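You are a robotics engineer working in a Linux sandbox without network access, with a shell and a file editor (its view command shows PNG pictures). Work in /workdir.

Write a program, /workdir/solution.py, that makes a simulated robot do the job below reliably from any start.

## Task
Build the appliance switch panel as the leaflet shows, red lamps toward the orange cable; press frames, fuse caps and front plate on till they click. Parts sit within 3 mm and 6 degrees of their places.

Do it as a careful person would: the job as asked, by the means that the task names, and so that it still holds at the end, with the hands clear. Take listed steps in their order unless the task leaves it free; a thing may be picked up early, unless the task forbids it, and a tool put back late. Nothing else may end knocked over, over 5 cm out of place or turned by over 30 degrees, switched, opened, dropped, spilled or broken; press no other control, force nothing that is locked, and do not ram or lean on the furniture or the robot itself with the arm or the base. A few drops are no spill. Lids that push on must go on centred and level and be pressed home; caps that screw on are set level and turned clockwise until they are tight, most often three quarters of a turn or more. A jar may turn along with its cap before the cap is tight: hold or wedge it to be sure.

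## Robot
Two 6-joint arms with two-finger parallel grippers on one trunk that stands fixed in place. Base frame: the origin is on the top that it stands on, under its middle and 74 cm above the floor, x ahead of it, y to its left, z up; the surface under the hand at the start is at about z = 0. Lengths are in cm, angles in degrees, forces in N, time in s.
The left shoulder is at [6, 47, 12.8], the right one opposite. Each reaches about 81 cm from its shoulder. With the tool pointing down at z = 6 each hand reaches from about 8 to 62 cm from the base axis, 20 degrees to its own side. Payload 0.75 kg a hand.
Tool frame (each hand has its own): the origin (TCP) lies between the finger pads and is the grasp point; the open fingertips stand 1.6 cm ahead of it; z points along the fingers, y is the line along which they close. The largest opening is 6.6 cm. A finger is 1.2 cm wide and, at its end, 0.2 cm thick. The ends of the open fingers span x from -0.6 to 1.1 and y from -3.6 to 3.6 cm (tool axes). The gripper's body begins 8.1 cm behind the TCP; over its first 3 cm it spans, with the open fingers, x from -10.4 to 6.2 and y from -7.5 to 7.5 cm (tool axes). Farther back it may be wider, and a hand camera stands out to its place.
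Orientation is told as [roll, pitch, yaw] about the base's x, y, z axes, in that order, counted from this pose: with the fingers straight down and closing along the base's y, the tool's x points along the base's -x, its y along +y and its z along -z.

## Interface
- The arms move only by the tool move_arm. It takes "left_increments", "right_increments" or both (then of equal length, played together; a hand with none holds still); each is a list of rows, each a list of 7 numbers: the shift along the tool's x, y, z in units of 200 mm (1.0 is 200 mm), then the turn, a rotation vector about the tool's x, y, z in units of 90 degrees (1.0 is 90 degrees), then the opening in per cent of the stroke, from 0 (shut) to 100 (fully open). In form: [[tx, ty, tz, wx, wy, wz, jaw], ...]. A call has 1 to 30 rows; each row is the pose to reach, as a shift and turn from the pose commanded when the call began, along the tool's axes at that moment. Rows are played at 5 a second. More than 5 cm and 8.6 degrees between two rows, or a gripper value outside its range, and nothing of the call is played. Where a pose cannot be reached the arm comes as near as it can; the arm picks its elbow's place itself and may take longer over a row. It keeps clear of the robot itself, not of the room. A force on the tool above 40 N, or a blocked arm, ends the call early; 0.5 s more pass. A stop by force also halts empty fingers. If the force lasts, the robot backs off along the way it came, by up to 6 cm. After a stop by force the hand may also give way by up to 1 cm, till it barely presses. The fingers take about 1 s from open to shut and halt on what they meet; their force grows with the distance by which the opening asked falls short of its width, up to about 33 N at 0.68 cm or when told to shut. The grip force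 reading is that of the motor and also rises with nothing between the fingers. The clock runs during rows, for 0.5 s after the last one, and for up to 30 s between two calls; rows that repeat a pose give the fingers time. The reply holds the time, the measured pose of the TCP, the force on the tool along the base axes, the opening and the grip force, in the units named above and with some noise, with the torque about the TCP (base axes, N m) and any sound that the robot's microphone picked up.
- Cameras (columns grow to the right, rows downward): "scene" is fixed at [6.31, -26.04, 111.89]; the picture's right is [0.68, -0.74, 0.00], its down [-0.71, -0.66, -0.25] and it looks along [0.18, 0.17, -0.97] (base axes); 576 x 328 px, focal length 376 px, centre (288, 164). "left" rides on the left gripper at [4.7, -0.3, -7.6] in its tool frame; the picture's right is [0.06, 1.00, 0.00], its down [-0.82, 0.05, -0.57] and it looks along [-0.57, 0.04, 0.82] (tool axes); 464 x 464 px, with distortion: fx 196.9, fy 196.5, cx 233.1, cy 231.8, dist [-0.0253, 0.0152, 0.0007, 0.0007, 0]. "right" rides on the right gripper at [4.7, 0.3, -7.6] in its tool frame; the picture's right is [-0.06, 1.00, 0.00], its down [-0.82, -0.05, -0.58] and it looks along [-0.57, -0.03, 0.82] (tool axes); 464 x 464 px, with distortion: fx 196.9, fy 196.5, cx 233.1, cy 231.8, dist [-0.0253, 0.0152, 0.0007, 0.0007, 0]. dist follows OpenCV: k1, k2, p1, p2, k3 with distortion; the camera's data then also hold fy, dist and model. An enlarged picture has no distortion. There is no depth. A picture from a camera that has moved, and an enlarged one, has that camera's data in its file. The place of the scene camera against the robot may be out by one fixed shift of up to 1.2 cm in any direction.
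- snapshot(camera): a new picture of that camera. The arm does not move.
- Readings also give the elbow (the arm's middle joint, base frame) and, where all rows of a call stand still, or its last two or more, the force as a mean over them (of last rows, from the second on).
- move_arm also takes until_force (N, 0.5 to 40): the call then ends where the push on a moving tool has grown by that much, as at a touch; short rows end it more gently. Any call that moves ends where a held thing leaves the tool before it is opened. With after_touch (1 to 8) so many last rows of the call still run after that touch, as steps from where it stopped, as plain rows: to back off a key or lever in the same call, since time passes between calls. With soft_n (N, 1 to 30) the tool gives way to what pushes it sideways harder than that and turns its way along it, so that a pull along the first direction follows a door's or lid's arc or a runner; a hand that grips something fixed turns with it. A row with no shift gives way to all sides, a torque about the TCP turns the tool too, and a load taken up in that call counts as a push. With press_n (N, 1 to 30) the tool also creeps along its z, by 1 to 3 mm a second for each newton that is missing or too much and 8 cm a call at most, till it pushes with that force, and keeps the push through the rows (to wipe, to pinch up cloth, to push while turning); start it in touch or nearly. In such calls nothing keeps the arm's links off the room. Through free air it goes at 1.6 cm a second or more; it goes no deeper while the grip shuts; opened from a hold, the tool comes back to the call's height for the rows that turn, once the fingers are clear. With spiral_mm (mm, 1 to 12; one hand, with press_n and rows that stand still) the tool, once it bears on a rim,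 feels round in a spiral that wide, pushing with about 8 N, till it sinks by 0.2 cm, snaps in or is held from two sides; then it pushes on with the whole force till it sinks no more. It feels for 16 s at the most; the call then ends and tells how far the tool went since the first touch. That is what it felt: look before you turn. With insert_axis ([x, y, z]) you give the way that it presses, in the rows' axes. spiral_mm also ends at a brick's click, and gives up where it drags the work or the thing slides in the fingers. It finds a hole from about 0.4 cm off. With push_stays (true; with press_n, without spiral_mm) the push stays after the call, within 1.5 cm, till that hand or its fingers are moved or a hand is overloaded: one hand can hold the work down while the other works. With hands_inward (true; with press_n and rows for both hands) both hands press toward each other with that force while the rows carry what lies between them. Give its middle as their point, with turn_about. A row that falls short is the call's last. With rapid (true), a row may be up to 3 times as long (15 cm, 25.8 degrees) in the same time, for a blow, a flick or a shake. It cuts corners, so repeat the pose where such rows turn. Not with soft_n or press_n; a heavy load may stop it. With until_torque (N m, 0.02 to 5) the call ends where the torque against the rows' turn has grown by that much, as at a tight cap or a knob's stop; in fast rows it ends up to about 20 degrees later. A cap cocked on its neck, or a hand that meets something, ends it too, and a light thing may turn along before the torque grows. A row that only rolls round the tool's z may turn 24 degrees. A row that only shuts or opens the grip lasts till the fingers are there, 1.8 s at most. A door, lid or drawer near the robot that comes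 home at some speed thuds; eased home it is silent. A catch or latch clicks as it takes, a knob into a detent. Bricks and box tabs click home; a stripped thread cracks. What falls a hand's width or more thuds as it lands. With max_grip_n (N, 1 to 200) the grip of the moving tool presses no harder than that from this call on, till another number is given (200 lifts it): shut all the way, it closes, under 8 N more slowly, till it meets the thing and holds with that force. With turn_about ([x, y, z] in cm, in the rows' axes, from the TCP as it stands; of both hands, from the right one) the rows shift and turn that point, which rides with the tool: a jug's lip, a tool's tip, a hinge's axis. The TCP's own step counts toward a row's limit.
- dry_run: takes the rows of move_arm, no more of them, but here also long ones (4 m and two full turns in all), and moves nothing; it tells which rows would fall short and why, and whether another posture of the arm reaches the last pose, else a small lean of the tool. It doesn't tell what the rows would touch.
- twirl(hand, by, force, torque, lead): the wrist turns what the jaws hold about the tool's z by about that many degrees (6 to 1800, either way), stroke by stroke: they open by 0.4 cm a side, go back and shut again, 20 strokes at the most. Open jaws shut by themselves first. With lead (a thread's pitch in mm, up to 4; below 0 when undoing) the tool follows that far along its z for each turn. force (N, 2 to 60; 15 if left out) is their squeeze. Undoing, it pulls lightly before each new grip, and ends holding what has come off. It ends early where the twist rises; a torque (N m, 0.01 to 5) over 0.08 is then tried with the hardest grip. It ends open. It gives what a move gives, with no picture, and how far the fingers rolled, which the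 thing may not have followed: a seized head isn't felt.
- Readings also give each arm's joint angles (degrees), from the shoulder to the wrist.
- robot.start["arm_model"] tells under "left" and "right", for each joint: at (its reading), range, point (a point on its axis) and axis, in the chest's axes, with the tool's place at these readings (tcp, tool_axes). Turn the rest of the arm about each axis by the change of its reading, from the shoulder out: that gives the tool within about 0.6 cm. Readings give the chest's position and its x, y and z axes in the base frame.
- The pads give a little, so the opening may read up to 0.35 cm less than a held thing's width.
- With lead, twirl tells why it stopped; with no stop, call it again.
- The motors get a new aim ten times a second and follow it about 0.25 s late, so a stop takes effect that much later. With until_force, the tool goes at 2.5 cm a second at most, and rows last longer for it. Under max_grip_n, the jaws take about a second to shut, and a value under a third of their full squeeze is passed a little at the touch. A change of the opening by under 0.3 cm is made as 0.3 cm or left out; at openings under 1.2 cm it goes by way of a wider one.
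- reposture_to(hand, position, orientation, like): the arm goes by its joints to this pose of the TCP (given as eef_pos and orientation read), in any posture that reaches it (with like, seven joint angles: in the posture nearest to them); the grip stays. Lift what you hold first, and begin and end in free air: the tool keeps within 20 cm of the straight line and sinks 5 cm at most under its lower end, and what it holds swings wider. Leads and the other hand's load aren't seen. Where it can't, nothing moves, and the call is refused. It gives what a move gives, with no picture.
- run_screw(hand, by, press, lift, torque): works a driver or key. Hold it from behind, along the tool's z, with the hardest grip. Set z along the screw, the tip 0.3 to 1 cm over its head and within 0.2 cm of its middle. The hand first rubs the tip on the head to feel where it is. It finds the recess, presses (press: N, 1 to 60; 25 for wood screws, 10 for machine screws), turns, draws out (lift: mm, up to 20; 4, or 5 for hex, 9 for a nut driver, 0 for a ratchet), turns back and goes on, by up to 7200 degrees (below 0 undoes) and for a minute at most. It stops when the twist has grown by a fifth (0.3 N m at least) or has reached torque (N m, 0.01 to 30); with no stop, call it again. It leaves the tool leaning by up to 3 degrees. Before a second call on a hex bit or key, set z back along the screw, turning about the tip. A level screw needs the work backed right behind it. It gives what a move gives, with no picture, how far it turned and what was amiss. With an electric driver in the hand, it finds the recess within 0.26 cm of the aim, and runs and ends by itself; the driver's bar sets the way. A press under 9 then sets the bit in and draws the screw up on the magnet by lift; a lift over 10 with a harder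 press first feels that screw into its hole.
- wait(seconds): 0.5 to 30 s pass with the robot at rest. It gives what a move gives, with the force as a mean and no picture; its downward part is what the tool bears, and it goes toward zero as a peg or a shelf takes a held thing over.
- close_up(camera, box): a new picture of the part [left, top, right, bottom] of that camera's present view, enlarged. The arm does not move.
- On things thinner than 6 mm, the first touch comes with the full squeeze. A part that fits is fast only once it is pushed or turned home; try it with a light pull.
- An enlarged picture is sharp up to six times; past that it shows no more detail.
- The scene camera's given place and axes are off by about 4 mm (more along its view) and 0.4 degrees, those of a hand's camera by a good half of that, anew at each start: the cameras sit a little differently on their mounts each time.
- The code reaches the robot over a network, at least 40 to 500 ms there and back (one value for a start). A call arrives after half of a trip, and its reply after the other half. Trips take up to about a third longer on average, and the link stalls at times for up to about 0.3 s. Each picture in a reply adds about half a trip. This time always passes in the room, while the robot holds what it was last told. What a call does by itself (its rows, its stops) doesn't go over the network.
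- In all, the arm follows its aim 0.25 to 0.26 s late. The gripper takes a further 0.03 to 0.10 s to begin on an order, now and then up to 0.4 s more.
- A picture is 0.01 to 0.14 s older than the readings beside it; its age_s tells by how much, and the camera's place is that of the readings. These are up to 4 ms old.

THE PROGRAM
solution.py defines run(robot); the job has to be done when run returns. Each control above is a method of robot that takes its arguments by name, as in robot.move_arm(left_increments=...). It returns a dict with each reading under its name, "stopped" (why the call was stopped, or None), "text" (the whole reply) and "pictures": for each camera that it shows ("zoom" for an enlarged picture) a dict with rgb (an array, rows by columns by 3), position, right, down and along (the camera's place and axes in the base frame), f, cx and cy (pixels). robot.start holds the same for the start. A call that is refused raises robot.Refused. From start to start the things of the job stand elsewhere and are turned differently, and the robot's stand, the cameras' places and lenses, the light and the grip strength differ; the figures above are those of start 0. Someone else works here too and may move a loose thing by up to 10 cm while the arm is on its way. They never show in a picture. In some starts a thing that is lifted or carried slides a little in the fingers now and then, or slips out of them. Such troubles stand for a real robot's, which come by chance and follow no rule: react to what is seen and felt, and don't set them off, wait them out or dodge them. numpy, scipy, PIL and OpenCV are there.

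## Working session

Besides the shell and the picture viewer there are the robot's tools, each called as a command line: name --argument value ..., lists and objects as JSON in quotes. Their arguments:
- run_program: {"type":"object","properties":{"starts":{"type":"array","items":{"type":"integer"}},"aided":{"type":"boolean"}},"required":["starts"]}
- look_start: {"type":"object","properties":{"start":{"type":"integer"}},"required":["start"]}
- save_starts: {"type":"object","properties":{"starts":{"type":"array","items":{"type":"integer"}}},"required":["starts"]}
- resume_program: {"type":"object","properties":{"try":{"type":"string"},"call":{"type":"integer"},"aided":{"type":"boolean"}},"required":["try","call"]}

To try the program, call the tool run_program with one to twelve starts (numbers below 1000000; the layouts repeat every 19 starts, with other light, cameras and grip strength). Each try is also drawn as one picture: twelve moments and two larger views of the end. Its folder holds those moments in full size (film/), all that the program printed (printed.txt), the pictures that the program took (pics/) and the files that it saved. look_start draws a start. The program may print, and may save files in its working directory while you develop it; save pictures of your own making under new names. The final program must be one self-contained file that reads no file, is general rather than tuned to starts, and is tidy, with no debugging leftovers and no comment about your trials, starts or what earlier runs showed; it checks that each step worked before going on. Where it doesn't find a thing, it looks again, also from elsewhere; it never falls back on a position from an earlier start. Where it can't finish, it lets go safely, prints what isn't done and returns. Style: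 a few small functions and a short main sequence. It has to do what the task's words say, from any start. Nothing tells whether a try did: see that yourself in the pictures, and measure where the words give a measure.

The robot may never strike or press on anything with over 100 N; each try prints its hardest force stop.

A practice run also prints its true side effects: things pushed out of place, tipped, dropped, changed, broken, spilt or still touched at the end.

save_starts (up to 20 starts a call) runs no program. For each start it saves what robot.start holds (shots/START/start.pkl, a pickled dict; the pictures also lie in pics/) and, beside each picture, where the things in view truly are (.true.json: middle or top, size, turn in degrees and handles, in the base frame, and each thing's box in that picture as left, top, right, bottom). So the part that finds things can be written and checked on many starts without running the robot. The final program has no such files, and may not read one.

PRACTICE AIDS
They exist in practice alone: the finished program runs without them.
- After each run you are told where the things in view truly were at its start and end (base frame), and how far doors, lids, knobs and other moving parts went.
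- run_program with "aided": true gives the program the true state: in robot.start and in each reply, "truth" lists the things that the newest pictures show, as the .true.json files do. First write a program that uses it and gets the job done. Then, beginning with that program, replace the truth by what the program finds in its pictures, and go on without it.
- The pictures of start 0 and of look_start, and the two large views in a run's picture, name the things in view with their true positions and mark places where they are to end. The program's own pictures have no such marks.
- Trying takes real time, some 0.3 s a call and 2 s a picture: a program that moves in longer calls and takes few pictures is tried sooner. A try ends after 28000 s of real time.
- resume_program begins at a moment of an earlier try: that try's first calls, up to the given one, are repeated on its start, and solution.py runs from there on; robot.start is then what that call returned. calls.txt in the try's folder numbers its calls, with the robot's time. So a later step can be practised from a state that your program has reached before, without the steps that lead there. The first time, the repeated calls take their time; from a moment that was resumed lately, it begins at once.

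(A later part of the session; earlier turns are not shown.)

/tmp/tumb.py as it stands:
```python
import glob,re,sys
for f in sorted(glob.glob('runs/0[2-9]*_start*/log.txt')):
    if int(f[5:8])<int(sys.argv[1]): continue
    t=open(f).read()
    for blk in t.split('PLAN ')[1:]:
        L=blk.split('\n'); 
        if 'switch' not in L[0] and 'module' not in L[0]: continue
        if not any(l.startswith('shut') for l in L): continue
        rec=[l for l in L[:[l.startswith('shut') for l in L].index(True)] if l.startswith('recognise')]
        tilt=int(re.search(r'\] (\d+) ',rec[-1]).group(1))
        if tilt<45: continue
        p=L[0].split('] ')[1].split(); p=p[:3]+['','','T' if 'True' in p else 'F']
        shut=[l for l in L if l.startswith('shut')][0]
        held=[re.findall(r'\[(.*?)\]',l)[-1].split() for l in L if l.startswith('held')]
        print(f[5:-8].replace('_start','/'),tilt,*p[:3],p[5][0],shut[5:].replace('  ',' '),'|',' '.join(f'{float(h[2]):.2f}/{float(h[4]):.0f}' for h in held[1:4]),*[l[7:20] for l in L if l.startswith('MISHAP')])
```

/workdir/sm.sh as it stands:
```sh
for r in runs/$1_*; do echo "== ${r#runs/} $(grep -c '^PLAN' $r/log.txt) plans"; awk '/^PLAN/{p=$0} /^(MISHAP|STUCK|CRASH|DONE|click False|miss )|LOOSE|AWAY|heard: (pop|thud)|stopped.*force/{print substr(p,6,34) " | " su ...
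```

run_program --starts '[164,165,166,167,168,169,170,171,172,173,174,175]'

```text
start 164: the program ran to its end; ended at 1088 s after 764 calls; force stops 0; side effects: none; picture: runs/067_start164/film.png
truly, at the start (base frame, cm): fridge switch module middle [22.8, 40.1, 3.1], turned -1.0 degrees; fuse module middle [32.5, -14.2, 3.3], turned 32.0 degrees; cartridge fuse middle [23.0, -15.1, 2.5], turned -90.0 degrees; hood switch module middle [28.0, 40.0, 3.1], turned 11.0 degrees; fuse module middle [33.9, -19.6, 3.3], turned -89.0 degrees; cartridge fuse middle [23.0, -22.3, 2.5], turned -90.0 degrees; washer switch module middle [16.0, 17.0, 2.3], turned -96.0 degrees; fuse module middle [30.3, -38.1, 3.3], turned 21.0 degrees; cartridge fuse middle [23.0, -18.7, 2.5], turned -90.0 degrees; hob switch module middle [17.2, 30.4, 2.4], turned -73.0 degrees; fuse module middle [33.8, -24.3, 3.3], turned -69.0 degrees; cartridge fuse middle [23.0, -25.9, 2.5], turned -90.0 degrees; grid frame middle [45.5, 22.0, 2.3], turned -90.0 degrees; grid frame middle [36.7, 22.0, 2.3], turned -90.0 degrees; fuse cap middle [27.7, -14.0, 2.1], turned -90.0 degrees; fuse cap middle [27.7, -19.2, 2.1], turned -90.0 degrees
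truly, at the end (base frame, cm): fridge switch module middle [36.6, 4.7, 6.9], turned -90.0 degrees; fuse module middle [30.6, 4.6, 7.1], turned -90.0 degrees; hood switch module middle [36.5, 2.1, 6.9], turned -91.0 degrees; fuse module middle [30.5, 2.1, 7.1], turned 90.0 degrees; washer switch module middle [36.6, -0.4, 6.9], turned -90.0 degrees; fuse module middle [30.5, -3.0, 7.1], turned 89.0 degrees; hob switch module middle [36.5, -3.0, 6.9], turned -91.0 degrees; fuse module middle [30.5, -0.5, 7.1], turned 90.0 degrees; grid frame middle [30.6, 0.8, 6.9], turned -90.0 degrees; grid frame middle [36.6, 0.8, 6.9], turned 90.0 degrees; fuse cap middle [30.6, 4.6, 9.6], turned 18.0 degrees; fuse cap middle [30.5, 2.1, 9.6], turned 30.0 degrees; fuse cap middle [30.5, -0.5, 9.6], turned 93.0 degrees; fuse cap middle [30.5, -3.0, 9.6], turned 53.0 degrees; front plate middle [33.6, 0.8, 7.2], turned -91.0 degrees

start 165: the program ran to its end; ended at 1058 s after 790 calls; force stops 0; side effects: none; picture: runs/067_start165/film.png
truly, at the start (base frame, cm): fridge switch module middle [20.0, 32.7, 3.1], turned -72.0 degrees; fuse module middle [34.3, -14.0, 3.3], turned -86.0 degrees; cartridge fuse middle [23.0, -15.1, 2.5], turned -90.0 degrees; hood switch module middle [23.7, 24.7, 3.1], turned -94.0 degrees; fuse module middle [33.9, -19.6, 3.3], turned -89.0 degrees; cartridge fuse middle [23.0, -22.3, 2.5], turned -90.0 degrees; washer switch module middle [13.1, -3.6, 1.9], turned -15.0 degrees; fuse module middle [34.3, -25.2, 3.3], turned -92.0 degrees; cartridge fuse middle [23.0, -18.7, 2.5], turned -90.0 degrees; hob switch module middle [16.8, 17.9, 2.3], turned -100.0 degrees; fuse module middle [31.8, -34.5, 3.3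], turned -160.0 degrees; cartridge fuse middle [23.0, -25.9, 2.5], turned -90.0 degrees; grid frame middle [45.5, 22.0, 2.3], turned -90.0 degrees; grid frame middle [36.7, 22.0, 2.3], turned -90.0 degrees; fuse cap middle [27.7, -14.0, 2.1], turned -90.0 degrees; fuse cap middle [27.7, -19.2, 2.1], turned -90.0 degrees
truly, at the end (base frame, cm): fridge switch module middle [36.6, 4.9, 6.9], turned -90.0 degrees; fuse module middle [30.7, 4.8, 7.1], turned 90.0 degrees; cartridge fuse middle [30.7, 4.8, 8.8], turned -5.0 degrees; hood switch module middle [36.6, 2.3, 6.9], turned -90.0 degrees; fuse module middle [30.6, 2.3, 7.1], turned 90.0 degrees; washer switch module middle [36.7, -0.2, 6.9], turned -90.0 degrees; fuse module middle [30.6, -0.3, 7.1], turned 90.0 degrees; hob switch module middle [36.6, -2.7, 6.9], turned -90.0 degrees; fuse module middle [30.6, -2.8, 7.1], turned -90.0 degrees; grid frame middle [30.7, 1.1, 6.9], turned -90.0 degrees; grid frame middle [36.7, 1.1, 6.9], turned 90.0 degrees; fuse cap middle [30.7, 4.8, 9.6], turned 165.0 degrees; fuse cap middle [30.6, 2.3, 9.6], turned 36.0 degrees; fuse cap middle [30.6, -0.3, 9.6], turned -100.0 degrees; fuse cap middle [30.6, -2.8, 9.6], turned 58.0 degrees; front plate middle [33.7, 1.1, 7.2], turned 90.0 degrees

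start 166: the program ran to its end; ended at 1020 s after 687 calls; force stops 0; side effects: none; picture: runs/067_start166/film.png
truly, at the start (base frame, cm): fridge switch module middle [16.0, 22.9, 1.9], turned 111.0 degrees; fuse module middle [34.3, -14.0, 3.3], turned -86.0 degrees; cartridge fuse middle [23.0, -15.1, 2.5], turned -90.0 degrees; hood switch module middle [23.2, 33.0, 3.1], turned -159.0 degrees; fuse module middle [33.9, -19.6, 3.3], turned -89.0 degrees; cartridge fuse middle [23.0, -22.3, 2.5], turned -90.0 degrees; washer switch module middle [28.3, 24.5, 3.1], turned 154.0 degrees; fuse module middle [34.3, -25.2, 3.3], turned -92.0 degrees; cartridge fuse middle [23.0, -18.7, 2.5], turned -90.0 degrees; hob switch module middle [16.2, 7.8, 1.9], turned 101.0 degrees; fuse module middle [49.0, -22.1, 3.3], turned -82.0 degrees; cartridge fuse middle [23.0, -25.9, 2.5], turned -90.0 degrees; grid frame middle [45.5, 22.0, 2.3], turned -90.0 degrees; grid frame middle [36.7, 22.0, 2.3], turned -90.0 degrees; fuse cap middle [26.2, -12.2, 2.1], turned 2.0 degrees; fuse cap middle [27.7, -19.2, 2.1], turned -90.0 degrees
truly, at the end (base frame, cm): fridge switch module middle [36.7, 4.6, 6.9], turned -90.0 degrees; fuse module middle [30.6, 4.6, 7.1], turned 90.0 degrees; hood switch module middle [36.6, 2.1, 6.9], turned -91.0 degrees; fuse module middle [30.6, 2.1, 7.1], turned 90.0 degrees; washer switch module middle [36.7, -0.5, 6.9], turned -90.0 degrees; fuse module middle [30.6, -0.5, 7.1], turned -90.0 degrees; hob switch module middle [36.6, -2.9, 6.9], turned -90.0 degrees; fuse module middle [30.6, -3.0, 7.1], turned -90.0 degrees; grid frame middle [30.7, 0.9, 6.9], turned -90.0 degrees; grid frame middle [36.7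, 0.8, 6.9], turned 89.0 degrees; fuse cap middle [30.6, 4.6, 9.6], turned -100.0 degrees; fuse cap middle [30.6, 2.1, 9.6], turned 170.0 degrees; fuse cap middle [30.6, -0.5, 9.6], turned 45.0 degrees; front plate middle [33.7, 0.8, 7.2], turned 90.0 degrees

start 167: the program ran to its end; ended at 1103 s after 789 calls; force stops 0; side effects: none; picture: runs/067_start167/film.png
truly, at the start (base frame, cm): fridge switch module middle [16.7, 3.8, 1.9], turned 12.0 degrees; fuse module middle [30.5, -31.3, 3.3], turned 37.0 degrees; cartridge fuse middle [23.0, -10.1, 2.5], turned -90.0 degrees; hood switch module middle [26.4, 22.2, 3.1], turned 88.0 degrees; fuse module middle [35.2, -11.8, 3.3], turned 88.0 degrees; cartridge fuse middle [23.0, -17.3, 2.5], turned -90.0 degrees; washer switch module middle [15.8, 31.5, 1.9], turned -116.0 degrees; fuse module middle [34.3, -20.2, 3.3], turned -92.0 degrees; cartridge fuse middle [23.0, -13.7, 2.5], turned -90.0 degrees; hob switch module middle [16.4, 22.6, 1.9], turned 157.0 degrees; fuse module middle [33.9, -25.8, 3.3], turned -95.0 degrees; cartridge fuse middle [23.0, -20.9, 2.5], turned -90.0 degrees; grid frame middle [45.5, 27.0, 2.3], turned -90.0 degrees; grid frame middle [36.7, 27.0, 2.3], turned -90.0 degrees; fuse cap middle [27.7, -9.0, 2.1], turned -90.0 degrees; fuse cap middle [27.7, -14.2, 2.1], turned -90.0 degrees
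truly, at the end (base frame, cm): fridge switch module middle [36.5, 9.6, 6.9], turned -90.0 degrees; fuse module middle [30.5, 1.9, 7.1], turned -90.0 degrees; cartridge fuse middle [30.5, 9.6, 8.8], turned -130.0 degrees; hood switch module middle [36.5, 7.0, 6.9], turned -90.0 degrees; fuse module middle [30.5, 9.6, 7.1], turned 90.0 degrees; washer switch module middle [36.5, 4.5, 6.9], turned -90.0 degrees; fuse module middle [30.4, 7.0, 7.1], turned 90.0 degrees; hob switch module middle [36.4, 2.0, 6.9], turned -90.0 degrees; fuse module middle [30.5, 4.5, 7.1], turned 90.0 degrees; grid frame middle [30.5, 5.8, 6.9], turned -90.0 degrees; grid frame middle [36.5, 5.7, 6.9], turned -91.0 degrees; fuse cap middle [30.5, 9.6, 9.6], turned -132.0 degrees; fuse cap middle [30.4, 7.0, 9.6], turned 167.0 degrees; fuse cap middle [30.5, 4.5, 9.6], turned 22.0 degrees; fuse cap middle [30.5, 1.9, 9.6], turned 37.0 degrees; front plate middle [33.5, 5.7, 7.2], turned -90.0 degrees

start 168: the program ran to its end; ended at 1100 s after 735 calls; force stops 0; side effects: none; picture: runs/067_start168/film.png
truly, at the start (base frame, cm): fridge switch module middle [15.4, -6.9, 1.2], turned 29.0 degrees; fuse module middle [45.8, -21.8, 3.3], turned 80.0 degrees; cartridge fuse middle [23.0, -15.1, 2.5], turned -90.0 degrees; hood switch module middle [16.9, 34.3, 1.9], turned 78.0 degrees; fuse module middle [39.8, -21.4, 3.3], turned 0.0 degrees; cartridge fuse middle [23.0, -22.3, 2.5], turned -90.0 degrees; washer switch module middle [15.7, 9.9, 1.2], turned -35.0 degrees; fuse module middle [34.8, -28.5, 3.3], turned -2.0 degrees; cartridge fuse middle [23.0, -18.7, 2.5], turned -90.0 degrees; hob switch module middle [17.7, 26.9, 2.4], turned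 -90.0 degrees; fuse module middle [31.1, -37.5, 3.3], turned -158.0 degrees; cartridge fuse middle [23.0, -25.9, 2.5], turned -90.0 degrees; grid frame middle [45.5, 22.0, 2.3], turned -90.0 degrees; grid frame middle [36.7, 22.0, 2.3], turned -90.0 degrees; fuse cap middle [27.7, -14.0, 2.1], turned -90.0 degrees; fuse cap middle [27.7, -19.2, 2.1], turned -90.0 degrees
truly, at the end (base frame, cm): fridge switch module middle [36.7, 5.0, 6.9], turned -91.0 degrees; fuse module middle [30.6, 2.3, 7.1], turned 89.0 degrees; hood switch module middle [36.6, 2.4, 6.9], turned -90.0 degrees; fuse module middle [30.6, 4.9, 7.1], turned -91.0 degrees; washer switch module middle [36.6, -0.1, 6.9], turned -90.0 degrees; fuse module middle [30.6, -0.1, 7.1], turned 90.0 degrees; hob switch module middle [36.6, -2.7, 6.9], turned -90.0 degrees; fuse module middle [30.6, -2.7, 7.1], turned -90.0 degrees; grid frame middle [30.6, 1.1, 6.9], turned -90.0 degrees; grid frame middle [36.6, 1.1, 6.9], turned 89.0 degrees; fuse cap middle [30.6, 4.9, 9.6], turned 167.0 degrees; fuse cap middle [30.6, 2.3, 9.6], turned 167.0 degrees; fuse cap middle [30.6, -0.1, 9.6], turned 44.0 degrees; fuse cap middle [30.6, -2.7, 9.6], turned -63.0 degrees; front plate middle [33.6, 1.1, 7.2], turned 90.0 degrees

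start 169: the program ran to its end; ended at 1059 s after 755 calls; force stops 0; side effects: none; picture: runs/067_start169/film.png
truly, at the start (base frame, cm): fridge switch module middle [16.3, 11.7, 1.9], turned -144.0 degrees; fuse module middle [34.3, -24.0, 3.3], turned -86.0 degrees; cartridge fuse middle [23.0, -25.1, 2.5], turned -90.0 degrees; hood switch module middle [26.7, 28.0, 3.1], turned -35.0 degrees; fuse module middle [35.1, -33.8, 3.3], turned 11.0 degrees; cartridge fuse middle [23.0, -32.3, 2.5], turned -90.0 degrees; washer switch module middle [29.7, 14.0, 3.1], turned 11.0 degrees; fuse module middle [33.5, -48.7, 3.3], turned -87.0 degrees; cartridge fuse middle [23.0, -28.7, 2.5], turned -90.0 degrees; hob switch module middle [15.9, -2.7, 1.2], turned -55.0 degrees; fuse module middle [32.6, -42.3, 3.3], turned 44.0 degrees; cartridge fuse middle [23.0, -35.9, 2.5], turned -90.0 degrees; grid frame middle [45.5, 12.0, 2.3], turned -90.0 degrees; grid frame middle [36.7, 12.0, 2.3], turned -90.0 degrees; fuse cap middle [27.7, -24.0, 2.1], turned -90.0 degrees; fuse cap middle [27.7, -29.2, 2.1], turned -90.0 degrees
truly, at the end (base frame, cm): fridge switch module middle [36.6, -5.2, 6.9], turned -90.0 degrees; fuse module middle [30.6, -5.3, 7.1], turned -90.0 degrees; hood switch module middle [36.5, -7.7, 6.9], turned -90.0 degrees; fuse module middle [30.5, -7.8, 7.1], turned 90.0 degrees; washer switch module middle [36.5, -10.3, 6.9], turned -90.0 degrees; fuse module middle [30.5, -12.9, 7.1], turned -90.0 degrees; hob switch module middle [36.5, -12.8, 6.9], turned -90.0 degrees; fuse module middle [30.5, -10.4, 7.1], turned 90.0 degrees; grid frame middle [30.5, -9.0, 6.9], turned -90.0 degrees; grid frame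 middle [36.5, -9.0, 6.9], turned -90.0 degrees; fuse cap middle [30.6, -5.3, 9.6], turned 160.0 degrees; fuse cap middle [30.5, -7.8, 9.6], turned 98.0 degrees; fuse cap middle [30.5, -10.4, 9.6], turned -104.0 degrees; fuse cap middle [30.5, -12.9, 9.6], turned 1.0 degrees; front plate middle [33.5, -9.0, 7.2], turned 90.0 degrees; switch box middle [34.5, -9.0, 4.3], turned -90.0 degrees

start 170: the program ran to its end; ended at 951 s after 712 calls; force stops 0; side effects: none; picture: runs/067_start170/film.png
truly, at the start (base frame, cm): fridge switch module middle [15.0, -0.3, 1.9], turned -164.0 degrees; fuse module middle [36.4, -24.6, 3.3], turned -118.0 degrees; cartridge fuse middle [23.0, -25.1, 2.5], turned -90.0 degrees; hood switch module middle [30.0, 30.0, 3.1], turned -11.0 degrees; fuse module middle [33.9, -29.6, 3.3], turned -89.0 degrees; cartridge fuse middle [23.0, -32.3, 2.5], turned -90.0 degrees; washer switch module middle [21.7, 6.8, 3.1], turned 74.0 degrees; fuse module middle [34.3, -35.2, 3.3], turned -92.0 degrees; cartridge fuse middle [23.0, -28.7, 2.5], turned -90.0 degrees; hob switch module middle [14.6, 25.7, 1.2], turned 17.0 degrees; fuse module middle [31.4, -44.7, 3.3], turned -31.0 degrees; cartridge fuse middle [23.0, -35.9, 2.5], turned -90.0 degrees; grid frame middle [45.5, 12.0, 2.3], turned -90.0 degrees; grid frame middle [36.7, 12.0, 2.3], turned -90.0 degrees; fuse cap middle [27.7, -24.0, 2.1], turned -90.0 degrees; fuse cap middle [27.7, -29.2, 2.1], turned -90.0 degrees
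truly, at the end (base frame, cm): fridge switch module middle [36.6, -5.6, 6.9], turned -89.0 degrees; fuse module middle [30.5, -5.7, 7.1], turned -89.0 degrees; hood switch module middle [36.6, -8.2, 6.9], turned -89.0 degrees; fuse module middle [30.6, -8.3, 7.1], turned -89.0 degrees; washer switch module middle [36.7, -10.7, 6.9], turned -89.0 degrees; fuse module middle [30.6, -10.8, 7.1], turned -89.0 degrees; hob switch module middle [36.7, -13.2, 6.9], turned -89.0 degrees; fuse module middle [30.7, -13.3, 7.1], turned 91.0 degrees; grid frame middle [30.6, -9.5, 6.9], turned -89.0 degrees; grid frame middle [36.6, -9.4, 6.9], turned -89.0 degrees; fuse cap middle [30.5, -5.7, 9.6], turned 16.0 degrees; fuse cap middle [30.6, -8.3, 9.6], turned 107.0 degrees; fuse cap middle [30.6, -10.8, 9.6], turned 45.0 degrees; fuse cap middle [30.7, -13.3, 9.6], turned 91.0 degrees; front plate middle [33.6, -9.5, 7.2], turned 91.0 degrees; switch box middle [34.6, -9.5, 4.3], turned -89.0 degrees

start 171: the program ran to its end; ended at 936 s after 697 calls; force stops 0; side effects: none; picture: runs/067_start171/film.png
truly, at the start (base frame, cm): fridge switch module middle [24.0, 22.5, 3.1], turned -33.0 degrees; fuse module middle [34.3, -24.0, 3.3], turned -86.0 degrees; cartridge fuse middle [23.0, -25.1, 2.5], turned -90.0 degrees; hood switch module middle [28.0, 5.9, 3.1], turned -122.0 degrees; fuse module middle [31.2, -49.8, 3.3], turned -121.0 degrees; cartridge fuse middle [23.0, -32.3, 2.5], turned -90.0 degrees; washer switch module middle [14.9, -5.2, 1.9], turned 76.0 degrees; fuse module middle [34.5, -29.1, 3.3], turned -72.0 degrees; cartridge fuse middle [23.0, -28.7, 2.5], turned -90.0 degrees; hob switch module middle [21.6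, 33.1, 3.1], turned 55.0 degrees; fuse module middle [47.5, -32.2, 3.3], turned 89.0 degrees; cartridge fuse middle [23.0, -35.9, 2.5], turned -90.0 degrees; grid frame middle [45.5, 12.0, 2.3], turned -90.0 degrees; grid frame middle [36.7, 12.0, 2.3], turned -90.0 degrees; fuse cap middle [27.7, -24.0, 2.1], turned -90.0 degrees; fuse cap middle [27.7, -29.2, 2.1], turned -90.0 degrees
truly, at the end (base frame, cm): fridge switch module middle [36.5, -5.2, 6.9], turned -90.0 degrees; fuse module middle [30.5, -5.2, 7.1], turned -90.0 degrees; hood switch module middle [36.5, -7.8, 6.9], turned -90.0 degrees; fuse module middle [30.5, -12.9, 7.1], turned -90.0 degrees; washer switch module middle [36.5, -10.3, 6.9], turned -90.0 degrees; fuse module middle [30.4, -7.8, 7.1], turned -90.0 degrees; hob switch module middle [36.5, -12.8, 6.9], turned -90.0 degrees; fuse module middle [30.5, -10.3, 7.1], turned -90.0 degrees; grid frame middle [30.5, -9.0, 6.9], turned -90.0 degrees; grid frame middle [36.5, -9.0, 6.9], turned -90.0 degrees; fuse cap middle [30.5, -5.2, 9.6], turned 161.0 degrees; fuse cap middle [30.4, -7.8, 9.6], turned 80.0 degrees; fuse cap middle [30.5, -10.3, 9.6], turned -164.0 degrees; fuse cap middle [30.5, -12.9, 9.6], turned -174.0 degrees; front plate middle [33.5, -9.0, 7.2], turned 90.0 degrees; switch box middle [34.5, -9.0, 4.3], turned -90.0 degrees

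start 172: the program ran to its end; ended at 1357 s after 972 calls; force stops 0; side effects: none; picture: runs/067_start172/film.png
truly, at the start (base frame, cm): fridge switch module middle [14.1, -5.8, 1.9], turned 131.0 degrees; fuse module middle [34.3, -14.0, 3.3], turned -86.0 degrees; cartridge fuse middle [23.0, -15.1, 2.5], turned -90.0 degrees; hood switch module middle [24.8, 28.1, 3.1], turned -105.0 degrees; fuse module middle [33.6, -25.5, 3.3], turned -48.0 degrees; cartridge fuse middle [23.0, -22.3, 2.5], turned -90.0 degrees; washer switch module middle [22.9, 17.2, 3.1], turned -27.0 degrees; fuse module middle [44.0, -22.5, 3.3], turned 93.0 degrees; cartridge fuse middle [23.0, -18.7, 2.5], turned -90.0 degrees; fuse module middle [33.5, -36.6, 3.3], turned -65.0 degrees; cartridge fuse middle [23.0, -25.9, 2.5], turned -90.0 degrees; grid frame middle [45.5, 22.0, 2.3], turned -90.0 degrees; grid frame middle [36.7, 22.0, 2.3], turned -90.0 degrees; fuse cap middle [27.7, -14.0, 2.1], turned -90.0 degrees; fuse cap middle [27.7, -19.2, 2.1], turned -90.0 degrees; fuse cap middle [27.7, -24.4, 2.1], turned -90.0 degrees
truly, at the end (base frame, cm): fridge switch module middle [36.5, 4.8, 6.9], turned -90.0 degrees; fuse module middle [30.4, 4.8, 7.1], turned 90.0 degrees; cartridge fuse middle [30.4, 4.8, 8.8], turned 19.0 degrees; hood switch module middle [36.5, 2.3, 6.9], turned -90.0 degrees; fuse module middle [30.4, -0.3, 7.1], turned -90.0 degrees; cartridge fuse middle [30.5, 2.3, 8.8], turned 161.0 degrees; washer switch module middle [36.4, -0.2, 6.9], turned -90.0 degrees; fuse module middle [30.4, 2.3, 7.1], turned 90.0 degrees; cartridge fuse middle [30.5, -0.3, 8.8], turned 31.0 degrees; hob switch module middle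 [36.5, -2.7, 6.9], turned -90.0 degrees; fuse module middle [30.4, -2.8, 7.1], turned -90.0 degrees; grid frame middle [30.5, 1.0, 6.9], turned -90.0 degrees; grid frame middle [36.5, 1.0, 6.9], turned 90.0 degrees; fuse cap middle [30.4, 4.8, 9.6], turned 168.0 degrees; fuse cap middle [33.8, 3.9, 8.3], turned 41.0 degrees; fuse cap middle [30.4, 2.3, 9.6], turned 45.0 degrees

start 173: the program ran to its end; ended at 1280 s after 721 calls; force stops 0; side effects: none; picture: runs/067_start173/film.png
truly, at the start (base frame, cm): fridge switch module middle [16.4, 15.3, 1.9], turned 75.0 degrees; fuse module middle [37.1, -22.0, 3.3], turned 102.0 degrees; cartridge fuse middle [23.0, -15.1, 2.5], turned -90.0 degrees; hood switch module middle [14.8, 33.7, 1.2], turned -147.0 degrees; fuse module middle [45.9, -21.7, 3.3], turned 72.0 degrees; cartridge fuse middle [23.0, -22.3, 2.5], turned -90.0 degrees; washer switch module middle [26.9, 36.7, 3.1], turned -77.0 degrees; fuse module middle [30.6, -39.3, 3.3], turned 77.0 degrees; cartridge fuse middle [23.0, -18.7, 2.5], turned -90.0 degrees; hob switch module middle [27.5, 22.8, 3.1], turned -77.0 degrees; fuse module middle [34.7, -32.3, 3.3], turned -171.0 degrees; cartridge fuse middle [23.0, -25.9, 2.5], turned -90.0 degrees; grid frame middle [45.5, 22.0, 2.3], turned -90.0 degrees; grid frame middle [36.7, 22.0, 2.3], turned -90.0 degrees; fuse cap middle [27.7, -14.0, 2.1], turned -90.0 degrees; fuse cap middle [27.7, -19.2, 2.1], turned -90.0 degrees
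truly, at the end (base frame, cm): fridge switch module middle [36.6, 4.4, 6.9], turned -89.0 degrees; fuse module middle [30.6, 4.3, 7.1], turned -89.0 degrees; cartridge fuse middle [30.5, 4.3, 8.8], turned 13.0 degrees; hood switch module middle [36.6, 1.9, 6.9], turned -90.0 degrees; fuse module middle [30.6, 1.8, 7.1], turned 91.0 degrees; washer switch module middle [36.7, -0.6, 6.9], turned -89.0 degrees; fuse module middle [30.7, -3.3, 7.1], turned -89.0 degrees; hob switch module middle [36.7, -3.2, 6.9], turned -89.0 degrees; fuse module middle [30.6, -0.7, 7.1], turned -89.0 degrees; grid frame middle [30.7, 0.5, 6.9], turned -89.0 degrees; grid frame middle [36.7, 0.6, 6.9], turned 90.0 degrees; fuse cap middle [30.6, 4.3, 9.6], turned 166.0 degrees; fuse cap middle [30.6, 1.8, 9.6], turned 46.0 degrees; fuse cap middle [30.6, -0.7, 9.6], turned 48.0 degrees; front plate middle [33.7, 0.6, 7.2], turned 91.0 degrees

start 174: the program ran to its end; ended at 1035 s after 721 calls; force stops 0; side effects: none; picture: runs/067_start174/film.png
truly, at the start (base frame, cm): fridge switch module middle [20.2, 12.9, 3.1], turned 158.0 degrees; fuse module middle [34.3, -14.0, 3.3], turned -86.0 degrees; cartridge fuse middle [23.0, -15.1, 2.5], turned -90.0 degrees; hood switch module middle [20.5, 28.4, 3.1], turned 91.0 degrees; fuse module middle [36.2, -19.6, 3.3], turned -113.0 degrees; cartridge fuse middle [23.0, -22.3, 2.5], turned -90.0 degrees; washer switch module middle [13.7, 6.0, 1.9], turned -71.0 degrees; fuse module middle [31.1, -40.3, 3.3], turned 50.0 degrees; cartridge fuse middle [23.0, -18.7, 2.5], turned -90.0 degrees; hob switch module middle [24.7, 19.0, 3.1], turned 82.0 degrees; fuse module middle [32.3, -30.2, 3.3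], turned 15.0 degrees; cartridge fuse middle [23.0, -25.9, 2.5], turned -90.0 degrees; grid frame middle [45.5, 22.0, 2.3], turned -90.0 degrees; grid frame middle [36.7, 22.0, 2.3], turned -90.0 degrees; fuse cap middle [27.7, -14.0, 2.1], turned -90.0 degrees; fuse cap middle [27.7, -19.2, 2.1], turned -90.0 degrees
truly, at the end (base frame, cm): fridge switch module middle [36.6, 4.6, 6.9], turned -89.0 degrees; fuse module middle [30.7, 4.5, 7.1], turned -89.0 degrees; cartridge fuse middle [30.6, 4.5, 8.8], turned 20.0 degrees; hood switch module middle [36.7, 2.1, 6.9], turned -89.0 degrees; fuse module middle [30.6, 1.9, 7.1], turned 91.0 degrees; washer switch module middle [36.7, -0.4, 6.9], turned -89.0 degrees; fuse module middle [30.7, -3.2, 7.1], turned 91.0 degrees; hob switch module middle [36.7, -3.0, 6.9], turned -89.0 degrees; fuse module middle [30.7, -0.6, 7.1], turned 91.0 degrees; grid frame middle [30.7, 0.7, 6.9], turned -89.0 degrees; grid frame middle [36.7, 0.8, 6.9], turned 91.0 degrees; fuse cap middle [30.7, 4.5, 9.6], turned 167.0 degrees; fuse cap middle [30.6, 1.9, 9.6], turned 28.0 degrees; fuse cap middle [30.7, -0.6, 9.6], turned 44.0 degrees; fuse cap middle [30.7, -3.2, 9.6], turned 54.0 degrees; front plate middle [33.7, 0.7, 7.2], turned -89.0 degrees

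start 175: the program ran to its end; ended at 1255 s after 774 calls; force stops 0; side effects: none; picture: runs/067_start175/film.png
truly, at the start (base frame, cm): fridge switch module middle [17.2, 25.3, 2.4], turned -63.0 degrees; fuse module middle [34.3, -9.0, 3.3], turned -86.0 degrees; cartridge fuse middle [23.0, -10.1, 2.5], turned -90.0 degrees; hood switch module middle [15.5, 11.8, 1.2], turned -156.0 degrees; fuse module middle [35.7, -14.8, 3.3], turned -116.0 degrees; cartridge fuse middle [23.0, -17.3, 2.5], turned -90.0 degrees; washer switch module middle [16.3, -6.5, 1.9], turned -62.0 degrees; fuse module middle [32.2, -24.0, 3.3], turned 170.0 degrees; cartridge fuse middle [23.0, -13.7, 2.5], turned -90.0 degrees; hob switch module middle [20.1, 33.7, 3.1], turned -86.0 degrees; fuse module middle [32.5, -34.4, 3.3], turned 145.0 degrees; cartridge fuse middle [23.0, -20.9, 2.5], turned -90.0 degrees; grid frame middle [45.5, 27.0, 2.3], turned -90.0 degrees; grid frame middle [36.7, 27.0, 2.3], turned -90.0 degrees; fuse cap middle [27.7, -9.0, 2.1], turned -90.0 degrees; fuse cap middle [27.7, -14.2, 2.1], turned -90.0 degrees
truly, at the end (base frame, cm): fridge switch module middle [36.6, 10.2, 6.9], turned -90.0 degrees; fuse module middle [30.7, 10.3, 7.1], turned -90.0 degrees; cartridge fuse middle [30.6, 10.3, 8.8], turned -33.0 degrees; hood switch module middle [36.7, 7.7, 6.9], turned -90.0 degrees; fuse module middle [30.6, 7.7, 7.1], turned 89.0 degrees; washer switch module middle [36.6, 5.2, 6.9], turned -90.0 degrees; fuse module middle [30.6, 5.2, 7.1], turned 90.0 degrees; cartridge fuse middle [30.6, 5.1, 8.8], turned 172.0 degrees; hob switch module middle [36.6, 2.6, 6.9], turned -90.0 degrees; fuse module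 middle [30.6, 2.6, 7.1], turned 90.0 degrees; grid frame middle [30.6, 6.5, 6.9], turned -91.0 degrees; grid frame middle [36.6, 6.4, 6.9], turned 89.0 degrees; fuse cap middle [30.7, 10.3, 9.6], turned -43.0 degrees; fuse cap middle [30.6, 7.7, 9.6], turned 167.0 degrees; fuse cap middle [30.6, 5.2, 9.6], turned -179.0 degrees; fuse cap middle [30.6, 2.6, 9.6], turned 172.0 degrees
```

```bash
cd /workdir && sh sm.sh 067 | grep -v "AWAY\|LOOSE" | cut -c1-200; python3 /tmp/tumb.py 067 2>&1 | tail -40
```

```text
== 067_start164 22 plans
plate at x 0, y 0 in the box [ 46. | DONE
== 067_start165 23 plans
black switch at x 3, y -1.27 in th | MISHAP it is not where it was seen
plate at x 0, y 0 in the box [ 45. | DONE
== 067_start166 20 plans
plate at x 0, y 0 in the box [ 45. | DONE
== 067_start167 21 plans
plate at x 0, y 0 in the box [ 45. | DONE
== 067_start168 22 plans
plate at x 0, y 0 in the box [ 45. | DONE
== 067_start169 22 plans
plate at x 0, y 0 in the box [ 45. | DONE
== 067_start170 22 plans
plate at x 0, y 0 in the box [ 44. | DONE
== 067_start171 21 plans
plate at x 0, y 0 in the box [ 45. | DONE
== 067_start172 19 plans
cap at x -3, y 1.27 in the box [ 2 | MISHAP it does not lie in its seat
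cap at x -3, y -1.27 in the box [ | STUCK cap at x -3, y -3.81 in the box no part for it could be found and reached
== 067_start173 22 plans
plate at x 0, y 0 in the box [ 45. | DONE
== 067_start174 20 plans
plate at x 0, y 0 in the box [ 45. | DONE
== 067_start175 23 plans
plate at x 0, y 0 in the box [ 45. | DONE
067/164 76 left -36 2.47 F 2.33 [ 0.01 -0.03 0.05] | -0.01/0 -0.00/0
067/165 76 left -30 2.47 F 2.34 [-0.03 0.02 -0.09] | -0.01/0 -0.00/-0
067/168 86 right -54 5.0 F 4.88 [0.05 0.12 0.03] | -0.04/0 -0.00/0
067/168 86 left -48 5.0 F 4.88 [ 0.05 0.1 -0.26] | 0.01/-0 0.03/0
067/169 86 left -78 5.0 F 4.88 [-0.04 -0.03 0.02] | 0.00/0 -0.00/0
067/169 86 left -42 5.0 F 4.88 [ 0.07 -0.07 -0.13] | -0.02/0 0.01/0
067/170 86 left -48 5.0 F 4.9 [ 0.12 0.07 -0.21] | 0.01/0 -0.00/0
067/173 86 left -48 5.0 F 4.88 [-0.  0.16 -0.16] | 0.01/0 -0.00/0
067/175 86 left -102 5.0 F 4.88 [-0.04 -0.05 0.03] | 0.01/0 0.00/0
067/175 86 left -42 5.0 F 4.88 [ 0.02 -0.05 -0.12] | -0.01/0 0.00/0
```

```bash
cd /workdir && awk '/^PLAN cap/{p=1} p' runs/067_start172/log.txt | cut -c1-230 | head -150
```

```text
PLAN cap at x -3, y 3.81 in the box [ 27.57 -14.2    2.02] right -12 1.56 0.0 1.54 True [-3.    3.81  2.08]
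recognise cap [ 27.5  -14.09   1.99] 0 -3 0.73 0.73 #155
recognise cap [ 27.51 -14.08   2.  ] 0 -3 0.72 0.72 #156
shut 1.47 [ 0.06 -0.07  0.  ]
held 0.54 [ 0.01 -0.   -0.   -0.08  0.01 -0.01] 0.54 [ 0.01 -0.   -0.   -0.08  0.01 -0.01]  #157
held 0.74 [ 0.   -0.01 -0.   -0.01  0.02  0.02] 0.74 [ 0.   -0.01 -0.   -0.01  0.02  0.02]  #158
held 0.66 [ 0.   -0.   -0.    0.    0.02 -0.  ] 0.66 [ 0.   -0.   -0.    0.    0.02 -0.  ]  #159
panel [np.float64(0.59), np.float64(0.59)] 1968 [ 0.06  0.01  0.02 -0.09 -0.02 -0.58] #160
over [ 0.01 -0.02  1.67 -0.43  0.22  0.  ] [ 0.   0.5 -1.5]
peck [0.09 0.04 0.54] [-3.3 -8.1 -1.6]
down [0.24 0.23 0.33] [ 0.5  1.3 -0.9]
held 0.7 [ 0.    0.   -0.   -0.02  0.02  0.01] 0.7 [ 0.    0.   -0.   -0.02  0.02  0.01]  #161
panel [np.float64(0.61), np.float64(0.61)] 2168 [-0.01  0.   -0.02  0.06  0.01  0.18] #162
over [ 0.01 -0.04  1.74  0.06  0.12  0.11] [3.9 7.2 0.8]
peck [-0.01  0.06  0.74] [-1.3 -0.8  1.6]
down [0.1  0.11 0.05] [3.9 9.7 2. ]
   press 6 [30.41  4.76  8.75] [-0.4 -0.3 10.6] False
   press 9 [30.4   4.75  8.74] [ 0.3  1.3 14.4] False
   press 12 [30.4   4.73  8.73] [ 0.5  1.5 17.7] False
  [529] move_arm  717.3 | heard: snap
   press 15 [30.36  4.74  8.63] [-0.6 -2.1 16.2] True
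clip True [-2.6 -5.4  1.8]
panel [np.float64(0.63), np.float64(0.63)] 2105 [-0.02 -0.02  0.01  0.06  0.06 -0.1 ] #163
saved s15 at call 535 t 723.0 cpu 75
PLAN cap at x -3, y 1.27 in the box [ 27.56 -19.2    2.  ] right -6 1.56 0.0 1.26 True [-3.    1.27  2.08]
recognise cap [ 27.62 -19.45   1.89] 0 -6 0.61 0.61 #164
recognise cap [ 27.68 -19.53   1.82] 0 -6 0.61 0.61 #165
shut 1.47 [-0.04 -0.01 -0.06]
held 0.24 [-0.02 -0.01  0.   -0.01 -0.   -0.01] 0.24 [-0.02 -0.01  0.   -0.01 -0.   -0.01]  #166
held 0.37 [-0.   -0.    0.   -0.03  0.   -0.01] 0.69 [ 0.   -0.    0.08  0.04  8.34 -0.01] LOOSE #167
held 0.63 [0.   0.   0.   0.03 0.   0.02] 0.63 [0.   0.   0.   0.03 0.   0.02]  #168
panel [np.float64(0.58), np.float64(0.58)] 1908 [ 0.01 -0.    0.03 -0.07 -0.06 -0.04] #169
over [ 0.02  0.01  1.61  0.05 -0.36 -0.01] [-1.  -1.5  0.8]
peck [-0.01 -0.01  0.76] [0.6 0.6 2.2]
down [ 0.01 -0.13  0.01] [4.1 6.8 3. ]
   press 6 [30.33  1.99  8.76] [-0.7  0.2 12.4] False
   press 9 [30.32  1.98  8.76] [ 0.2 -0.2 15. ] False
   press 12 [30.32  1.98  8.74] [ 2.8  3.3 20.1] False
   press 15 [30.31  1.98  8.72] [ 2.1  2.2 19.4] False
clip False [ 0.3 -1.9  1.5]
panel [np.float64(0.6), np.float64(0.6)] 2086 [-0.01 -0.01 -0.01 -0.01  0.08 -0.  ] #170
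seated cap 0.07 [-0.15 -0.02 -0.04  0.15 -0.83 -0.17] 0.08 [-0.13  0.97 -0.58 -2.93  0.99  0.69]  #171
   truth [30.32  2.11  9.61] []
panel [np.float64(0.65), np.float64(0.65)] 1856 [ 0.02  0.01 -0.01  0.02 -0.08  0.3 ] #172
seated cap 0.1 [ 0.04 -0.11  0.05  0.31  0.32 -0.11] 0.18 [ 0.05 -0.54 -0.41 -0.82 -1.47 -1.5 ] AWAY #173
   truth [30.33  2.11  9.6 ] []
panel [np.float64(0.66), np.float64(0.66)] 1862 [-0.01  0.01 -0.01 -0.07  0.09 -0.04] #174
seated cap 0.13 [-0.03 -0.22  0.08  0.39  0.77  0.25] 0.14 [-0.   -0.45  0.01 -0.62  0.07 -2.13]  #175
   truth [30.33  2.12  9.6 ] []
MISHAP it does not lie in its seat
scan [30.53  2.22  2.  ] #176
scan [26  2  2] #177
scan [26 -2  2] #178
scan [39 13  2] #179
recognise cap [41.91  0.04  3.82] 0 -3 0.15 0.15 #180
scan [19 13  2] #181
scan [ 39 -13   2] #182
recognise cap [41.75  1.61  3.81] 0 6 0.21 0.21 #183
scan [ 19 -13   2] #184
scan [29 26  2] #185
scan [ 29 -26   2] #186
scan [47 26  2] #187
recognise cap [46.42 45.34  0.86] 0 -3 -0.26 -0.26 #188
scan [10 24  2] #189
scan [ 47 -26   2] #190
scan [ 10 -24   2] #191
scan [39 39  2] #192
scan [19 39  2] #193
scan [ 39 -39   2] #194
recognise cap [ 52.56 -40.76   0.87] 0 0 -0.13 -0.13 #195
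scan [ 19 -39   2] #196
scan [30 58  2] #197
recognise cap [40.7  66.97  0.87] 0 6 0.27 0.27 #198
scan [ 30 -58   2] #199
scan panel #200
   found [(0.86, [30.4, 4.3, 8.5]), (0.73, [30.7, 3.8, 4.5]), (0.64, [27.7, -22.5, 4.5]), (0.6, [36.0, -2.0, 4.5]), (0.58, [26.9, -4.4, 4.5])]
      phantom [30.37  4.31  8.52] 0.75 1445 0.76 1429 0.03
      phantom [30.65  3.83  4.52] 0.75 1445 0.75 1445 0.0
      phantom [35.95 -1.96  4.52] 0.75 1445 0.75 1445 0.0
      phantom [26.89 -4.4   4.52] 0.75 1445 0.75 1440 -0.03
      phantom [26.89  5.24  4.52] 0.75 1445 0.76 1422 0.11
      phantom [33.46  3.87  8.52] 0.75 1445 0.76 1420 0.14
      phantom [33.64  3.79  8.52] 0.75 1445 0.76 1418 0.14
      phantom [27.12 -2.76  8.52] 0.75 1445 0.76 1414 0.19
      phantom [27.08  5.53  8.52] 0.75 1445 0.75 1408 0.3
      phantom [26.93 -2.06  4.52] 0.75 1445 0.75 1437 0.18
      phantom [26.91  2.08  4.52] 0.75 1445 0.75 1437 0.03
      phantom [34.97 -0.62  8.52] 0.75 1445 0.74 1429 0.37
inspect [30.65  3.83  4.52] [0. 0. 1.] [30.65  3.83  4.52] [-0.21  0.21  0.96] [0. 0. 0. 0. 0. 0. 0. 0. 0. 0. 0. 0. 0. 0. 0. 0. 0. 0.] #201
inspect2 #202
inspect [35.95 -1.96  4.52] [0. 0. 1.] [35.95 -1.96  4.52] [-0.21  0.21  0.96] [0. 0. 0. 0. 0. 0. 0. 0. 0. 0. 0. 0. 0. 0. 0. 0. 0. 0.] #203
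inspect2 #204
inspect [26.89 -4.4   4.52] [0. 0. 1.] [26.98 -3.98  5.63] [0.04 0.22 0.98] [0.04 0.02 0.05 0.04 0.04 0.03 0.11 0.03 0.05 0.04 0.15 0.04 0.07 0.06 0.1  0.08 0.05 0.12] #205
inspect2 #206
PLAN cap at x -3, y 1.27 in the box [ 27.45 -24.54   2.01] right -6 1.56 0.0 1.29 True [-3.    1.27  2.08]
recognise cap [ 27.62 -24.57   1.99] 0 0 0.60 0.60 #207
recognise cap [ 27.68 -24.68   1.89] 0 0 0.60 0.60 #208
shut 1.47 [ 0.02 -0.02 -0.11]
held 0.32 [-0.03 -0.01 -0.    0.01  0.   -0.02] 0.32 [-0.03 -0.01 -0.    0.01  0.   -0.02]  #209
held 0.31 [-0.    0.    0.    0.    0.   -0.01] 0.31 [-0.    0.    0.    0.    0.   -0.01]  #210
held 0.35 [ 0.   -0.03 -0.    0.07  0.    0.02] 0.35 [ 0.   -0.03 -0.    0.07  0.    0.02]  #211
panel [np.float64(0.59), np.float64(0.59)] 1926 [-0.02 -0.03  0.02  0.09 -0.15 -0.33] #212
over [ 0.01  0.06  1.46  0.17  0.08 -0.04] [-2.5 -3.9 -0.8]
peck [ 0.02 -0.01  0.78] [-2.3 -5.4  0. ]
down [0.16 0.18 0.02] [4.3 9.4 1.1]
   press 6 [30.46  2.25  8.67] [ 4.2  7.6 13.2] False
   press 9 [30.44  2.24  8.66] [ 2.1  3.3 13.8] False
   press 12 [30.43  2.21  8.65] [-1.  -2.  13.2] False
   press 15 [30.42  2.22  8.64] [ 2.1  3.6 20.2] False
clip False [0.  1.1 3.5]
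panel [np.float64(0.6), np.float64(0.6)] 2119 [-0.01 -0.01 -0.08 -0.02  0.06  0.03] #213
seated cap 0.43 [-0.04  0.09 -0.13 -0.6   0.36 -0.28] 0.57 [ 0.03 -0.07 -0.45 -0.42 -0.21 -0.79] AWAY #214
   truth [30.3   2.1   9.53] []
touch [0.01 0.04 0.2 ] [-4.4 -6.9  2.3]
   press 6 [30.3   2.13 10.56] [-3.  -6.2  9.1] False
   press 9 [30.3   2.13 10.55] [-2.8 -6.3 11.2] False
   press 12 [30.3   2.14 10.54] [-3.  -3.7 14.1] False
   press 15 [30.31  2.17 10.54] [ 3.3  4.2 20. ] False
  [689] move_arm  975.0 | heard: snap
   press 18 [30.25  2.07 10.43] [-3.  -5.1 17. ] True
click True [-0.02  0.01  0.16]
panel [np.float64(0.58), np.float64(0.58)] 2158 [ 0.03  0.02  0.1  -0.12  0.02  0.06] #215
saved s16 at call 692 t 977.1 cpu 96
PLAN cap at x -3, y -1.27 in the box [ 27.48 -29.75   1.99] right -6 1.56 0.0 0.99 True [-3.   -1.27  2.08]
recognise cap [ 27.63 -29.83   1.91] 0 6 0.61 0.61 #216
recognise cap [ 27.65 -29.8    2.01] 0 6 0.63 0.63 #217
shut 1.5 [ 0.06  0.01 -0.02]
held 0.6 [-0.02 -0.01 -0.    0.04  0.01  0.01] 0.6 [-0.02 -0.01 -0.    0.04  0.01  0.01]  #218
held 0.59 [ 0.   -0.   -0.    0.06  0.01 -0.01] 0.59 [ 0.   -0.   -0.    0.06  0.01 -0.01]  #219
held 0.46 [ 0.    0.   -0.    0.04  0.01 -0.01] 0.46 [ 0.    0.   -0.    0.04  0.01 -0.01]  #220
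panel [np.float64(0.57), np.float64(0.56)] 1622 [-0.02  0.09 -0.07  0.08 -0.01  0.31] #221
over [-0.01  0.04  1.66 -0.1  -0.31 -0.15] [-1.2 -2.7  0.2]
peck [0.02 0.03 0.71] [-3.3 -4.9  0.4]
down [0.09 0.14 0.08] [3.5 8.  2.3]
   press 6 [30.39 -0.26  8.75] [-2.7 -4.5 10.1] False
   press 9 [30.39 -0.26  8.75] [-0.4 -0.1 14. ] False
   press 12 [30.41 -0.27  8.74] [-1.5 -2.2 14.7] False
   press 15 [30.4  -0.28  8.73] [-2.4 -4.2 17.7] False
clip False [-0.9 -1.9  1.7]
panel [np.float64(0.59), np.float64(0.6)] 1858 [ 0.02 -0.02  0.03 -0.2   0.08  0.05] #222
seated cap 0.71 [-0.02 -0.03  0.01 -1.1   0.05 -0.23] 0.71 [-0.01 -0.02  0.07 -1.71 -0.03 -2.16]  #223
   truth [30.35 -0.37  9.59] []
touch [-0.01  0.02  0.12] [-4.6 -7.   0.7]
   press 6 [30.33 -0.32 10.52] [ 2.3  4.9 14.9] False
   press 9 [30.31 -0.37 10.51] [-0.2 -0.6 13.6] False
   press 12 [30.31 -0.36 10.51] [ 2.5  4.7 18.4] False
   press 15 [30.23 -0.43 10.48] [ 0.4  0.8 17.8] False
  [737] move_arm  1033.2 | heard: snap
   press 18 [30.32 -0.37 10.43] [ 3.2  5.4 23.9] True
click True [0.   0.   0.04]
```

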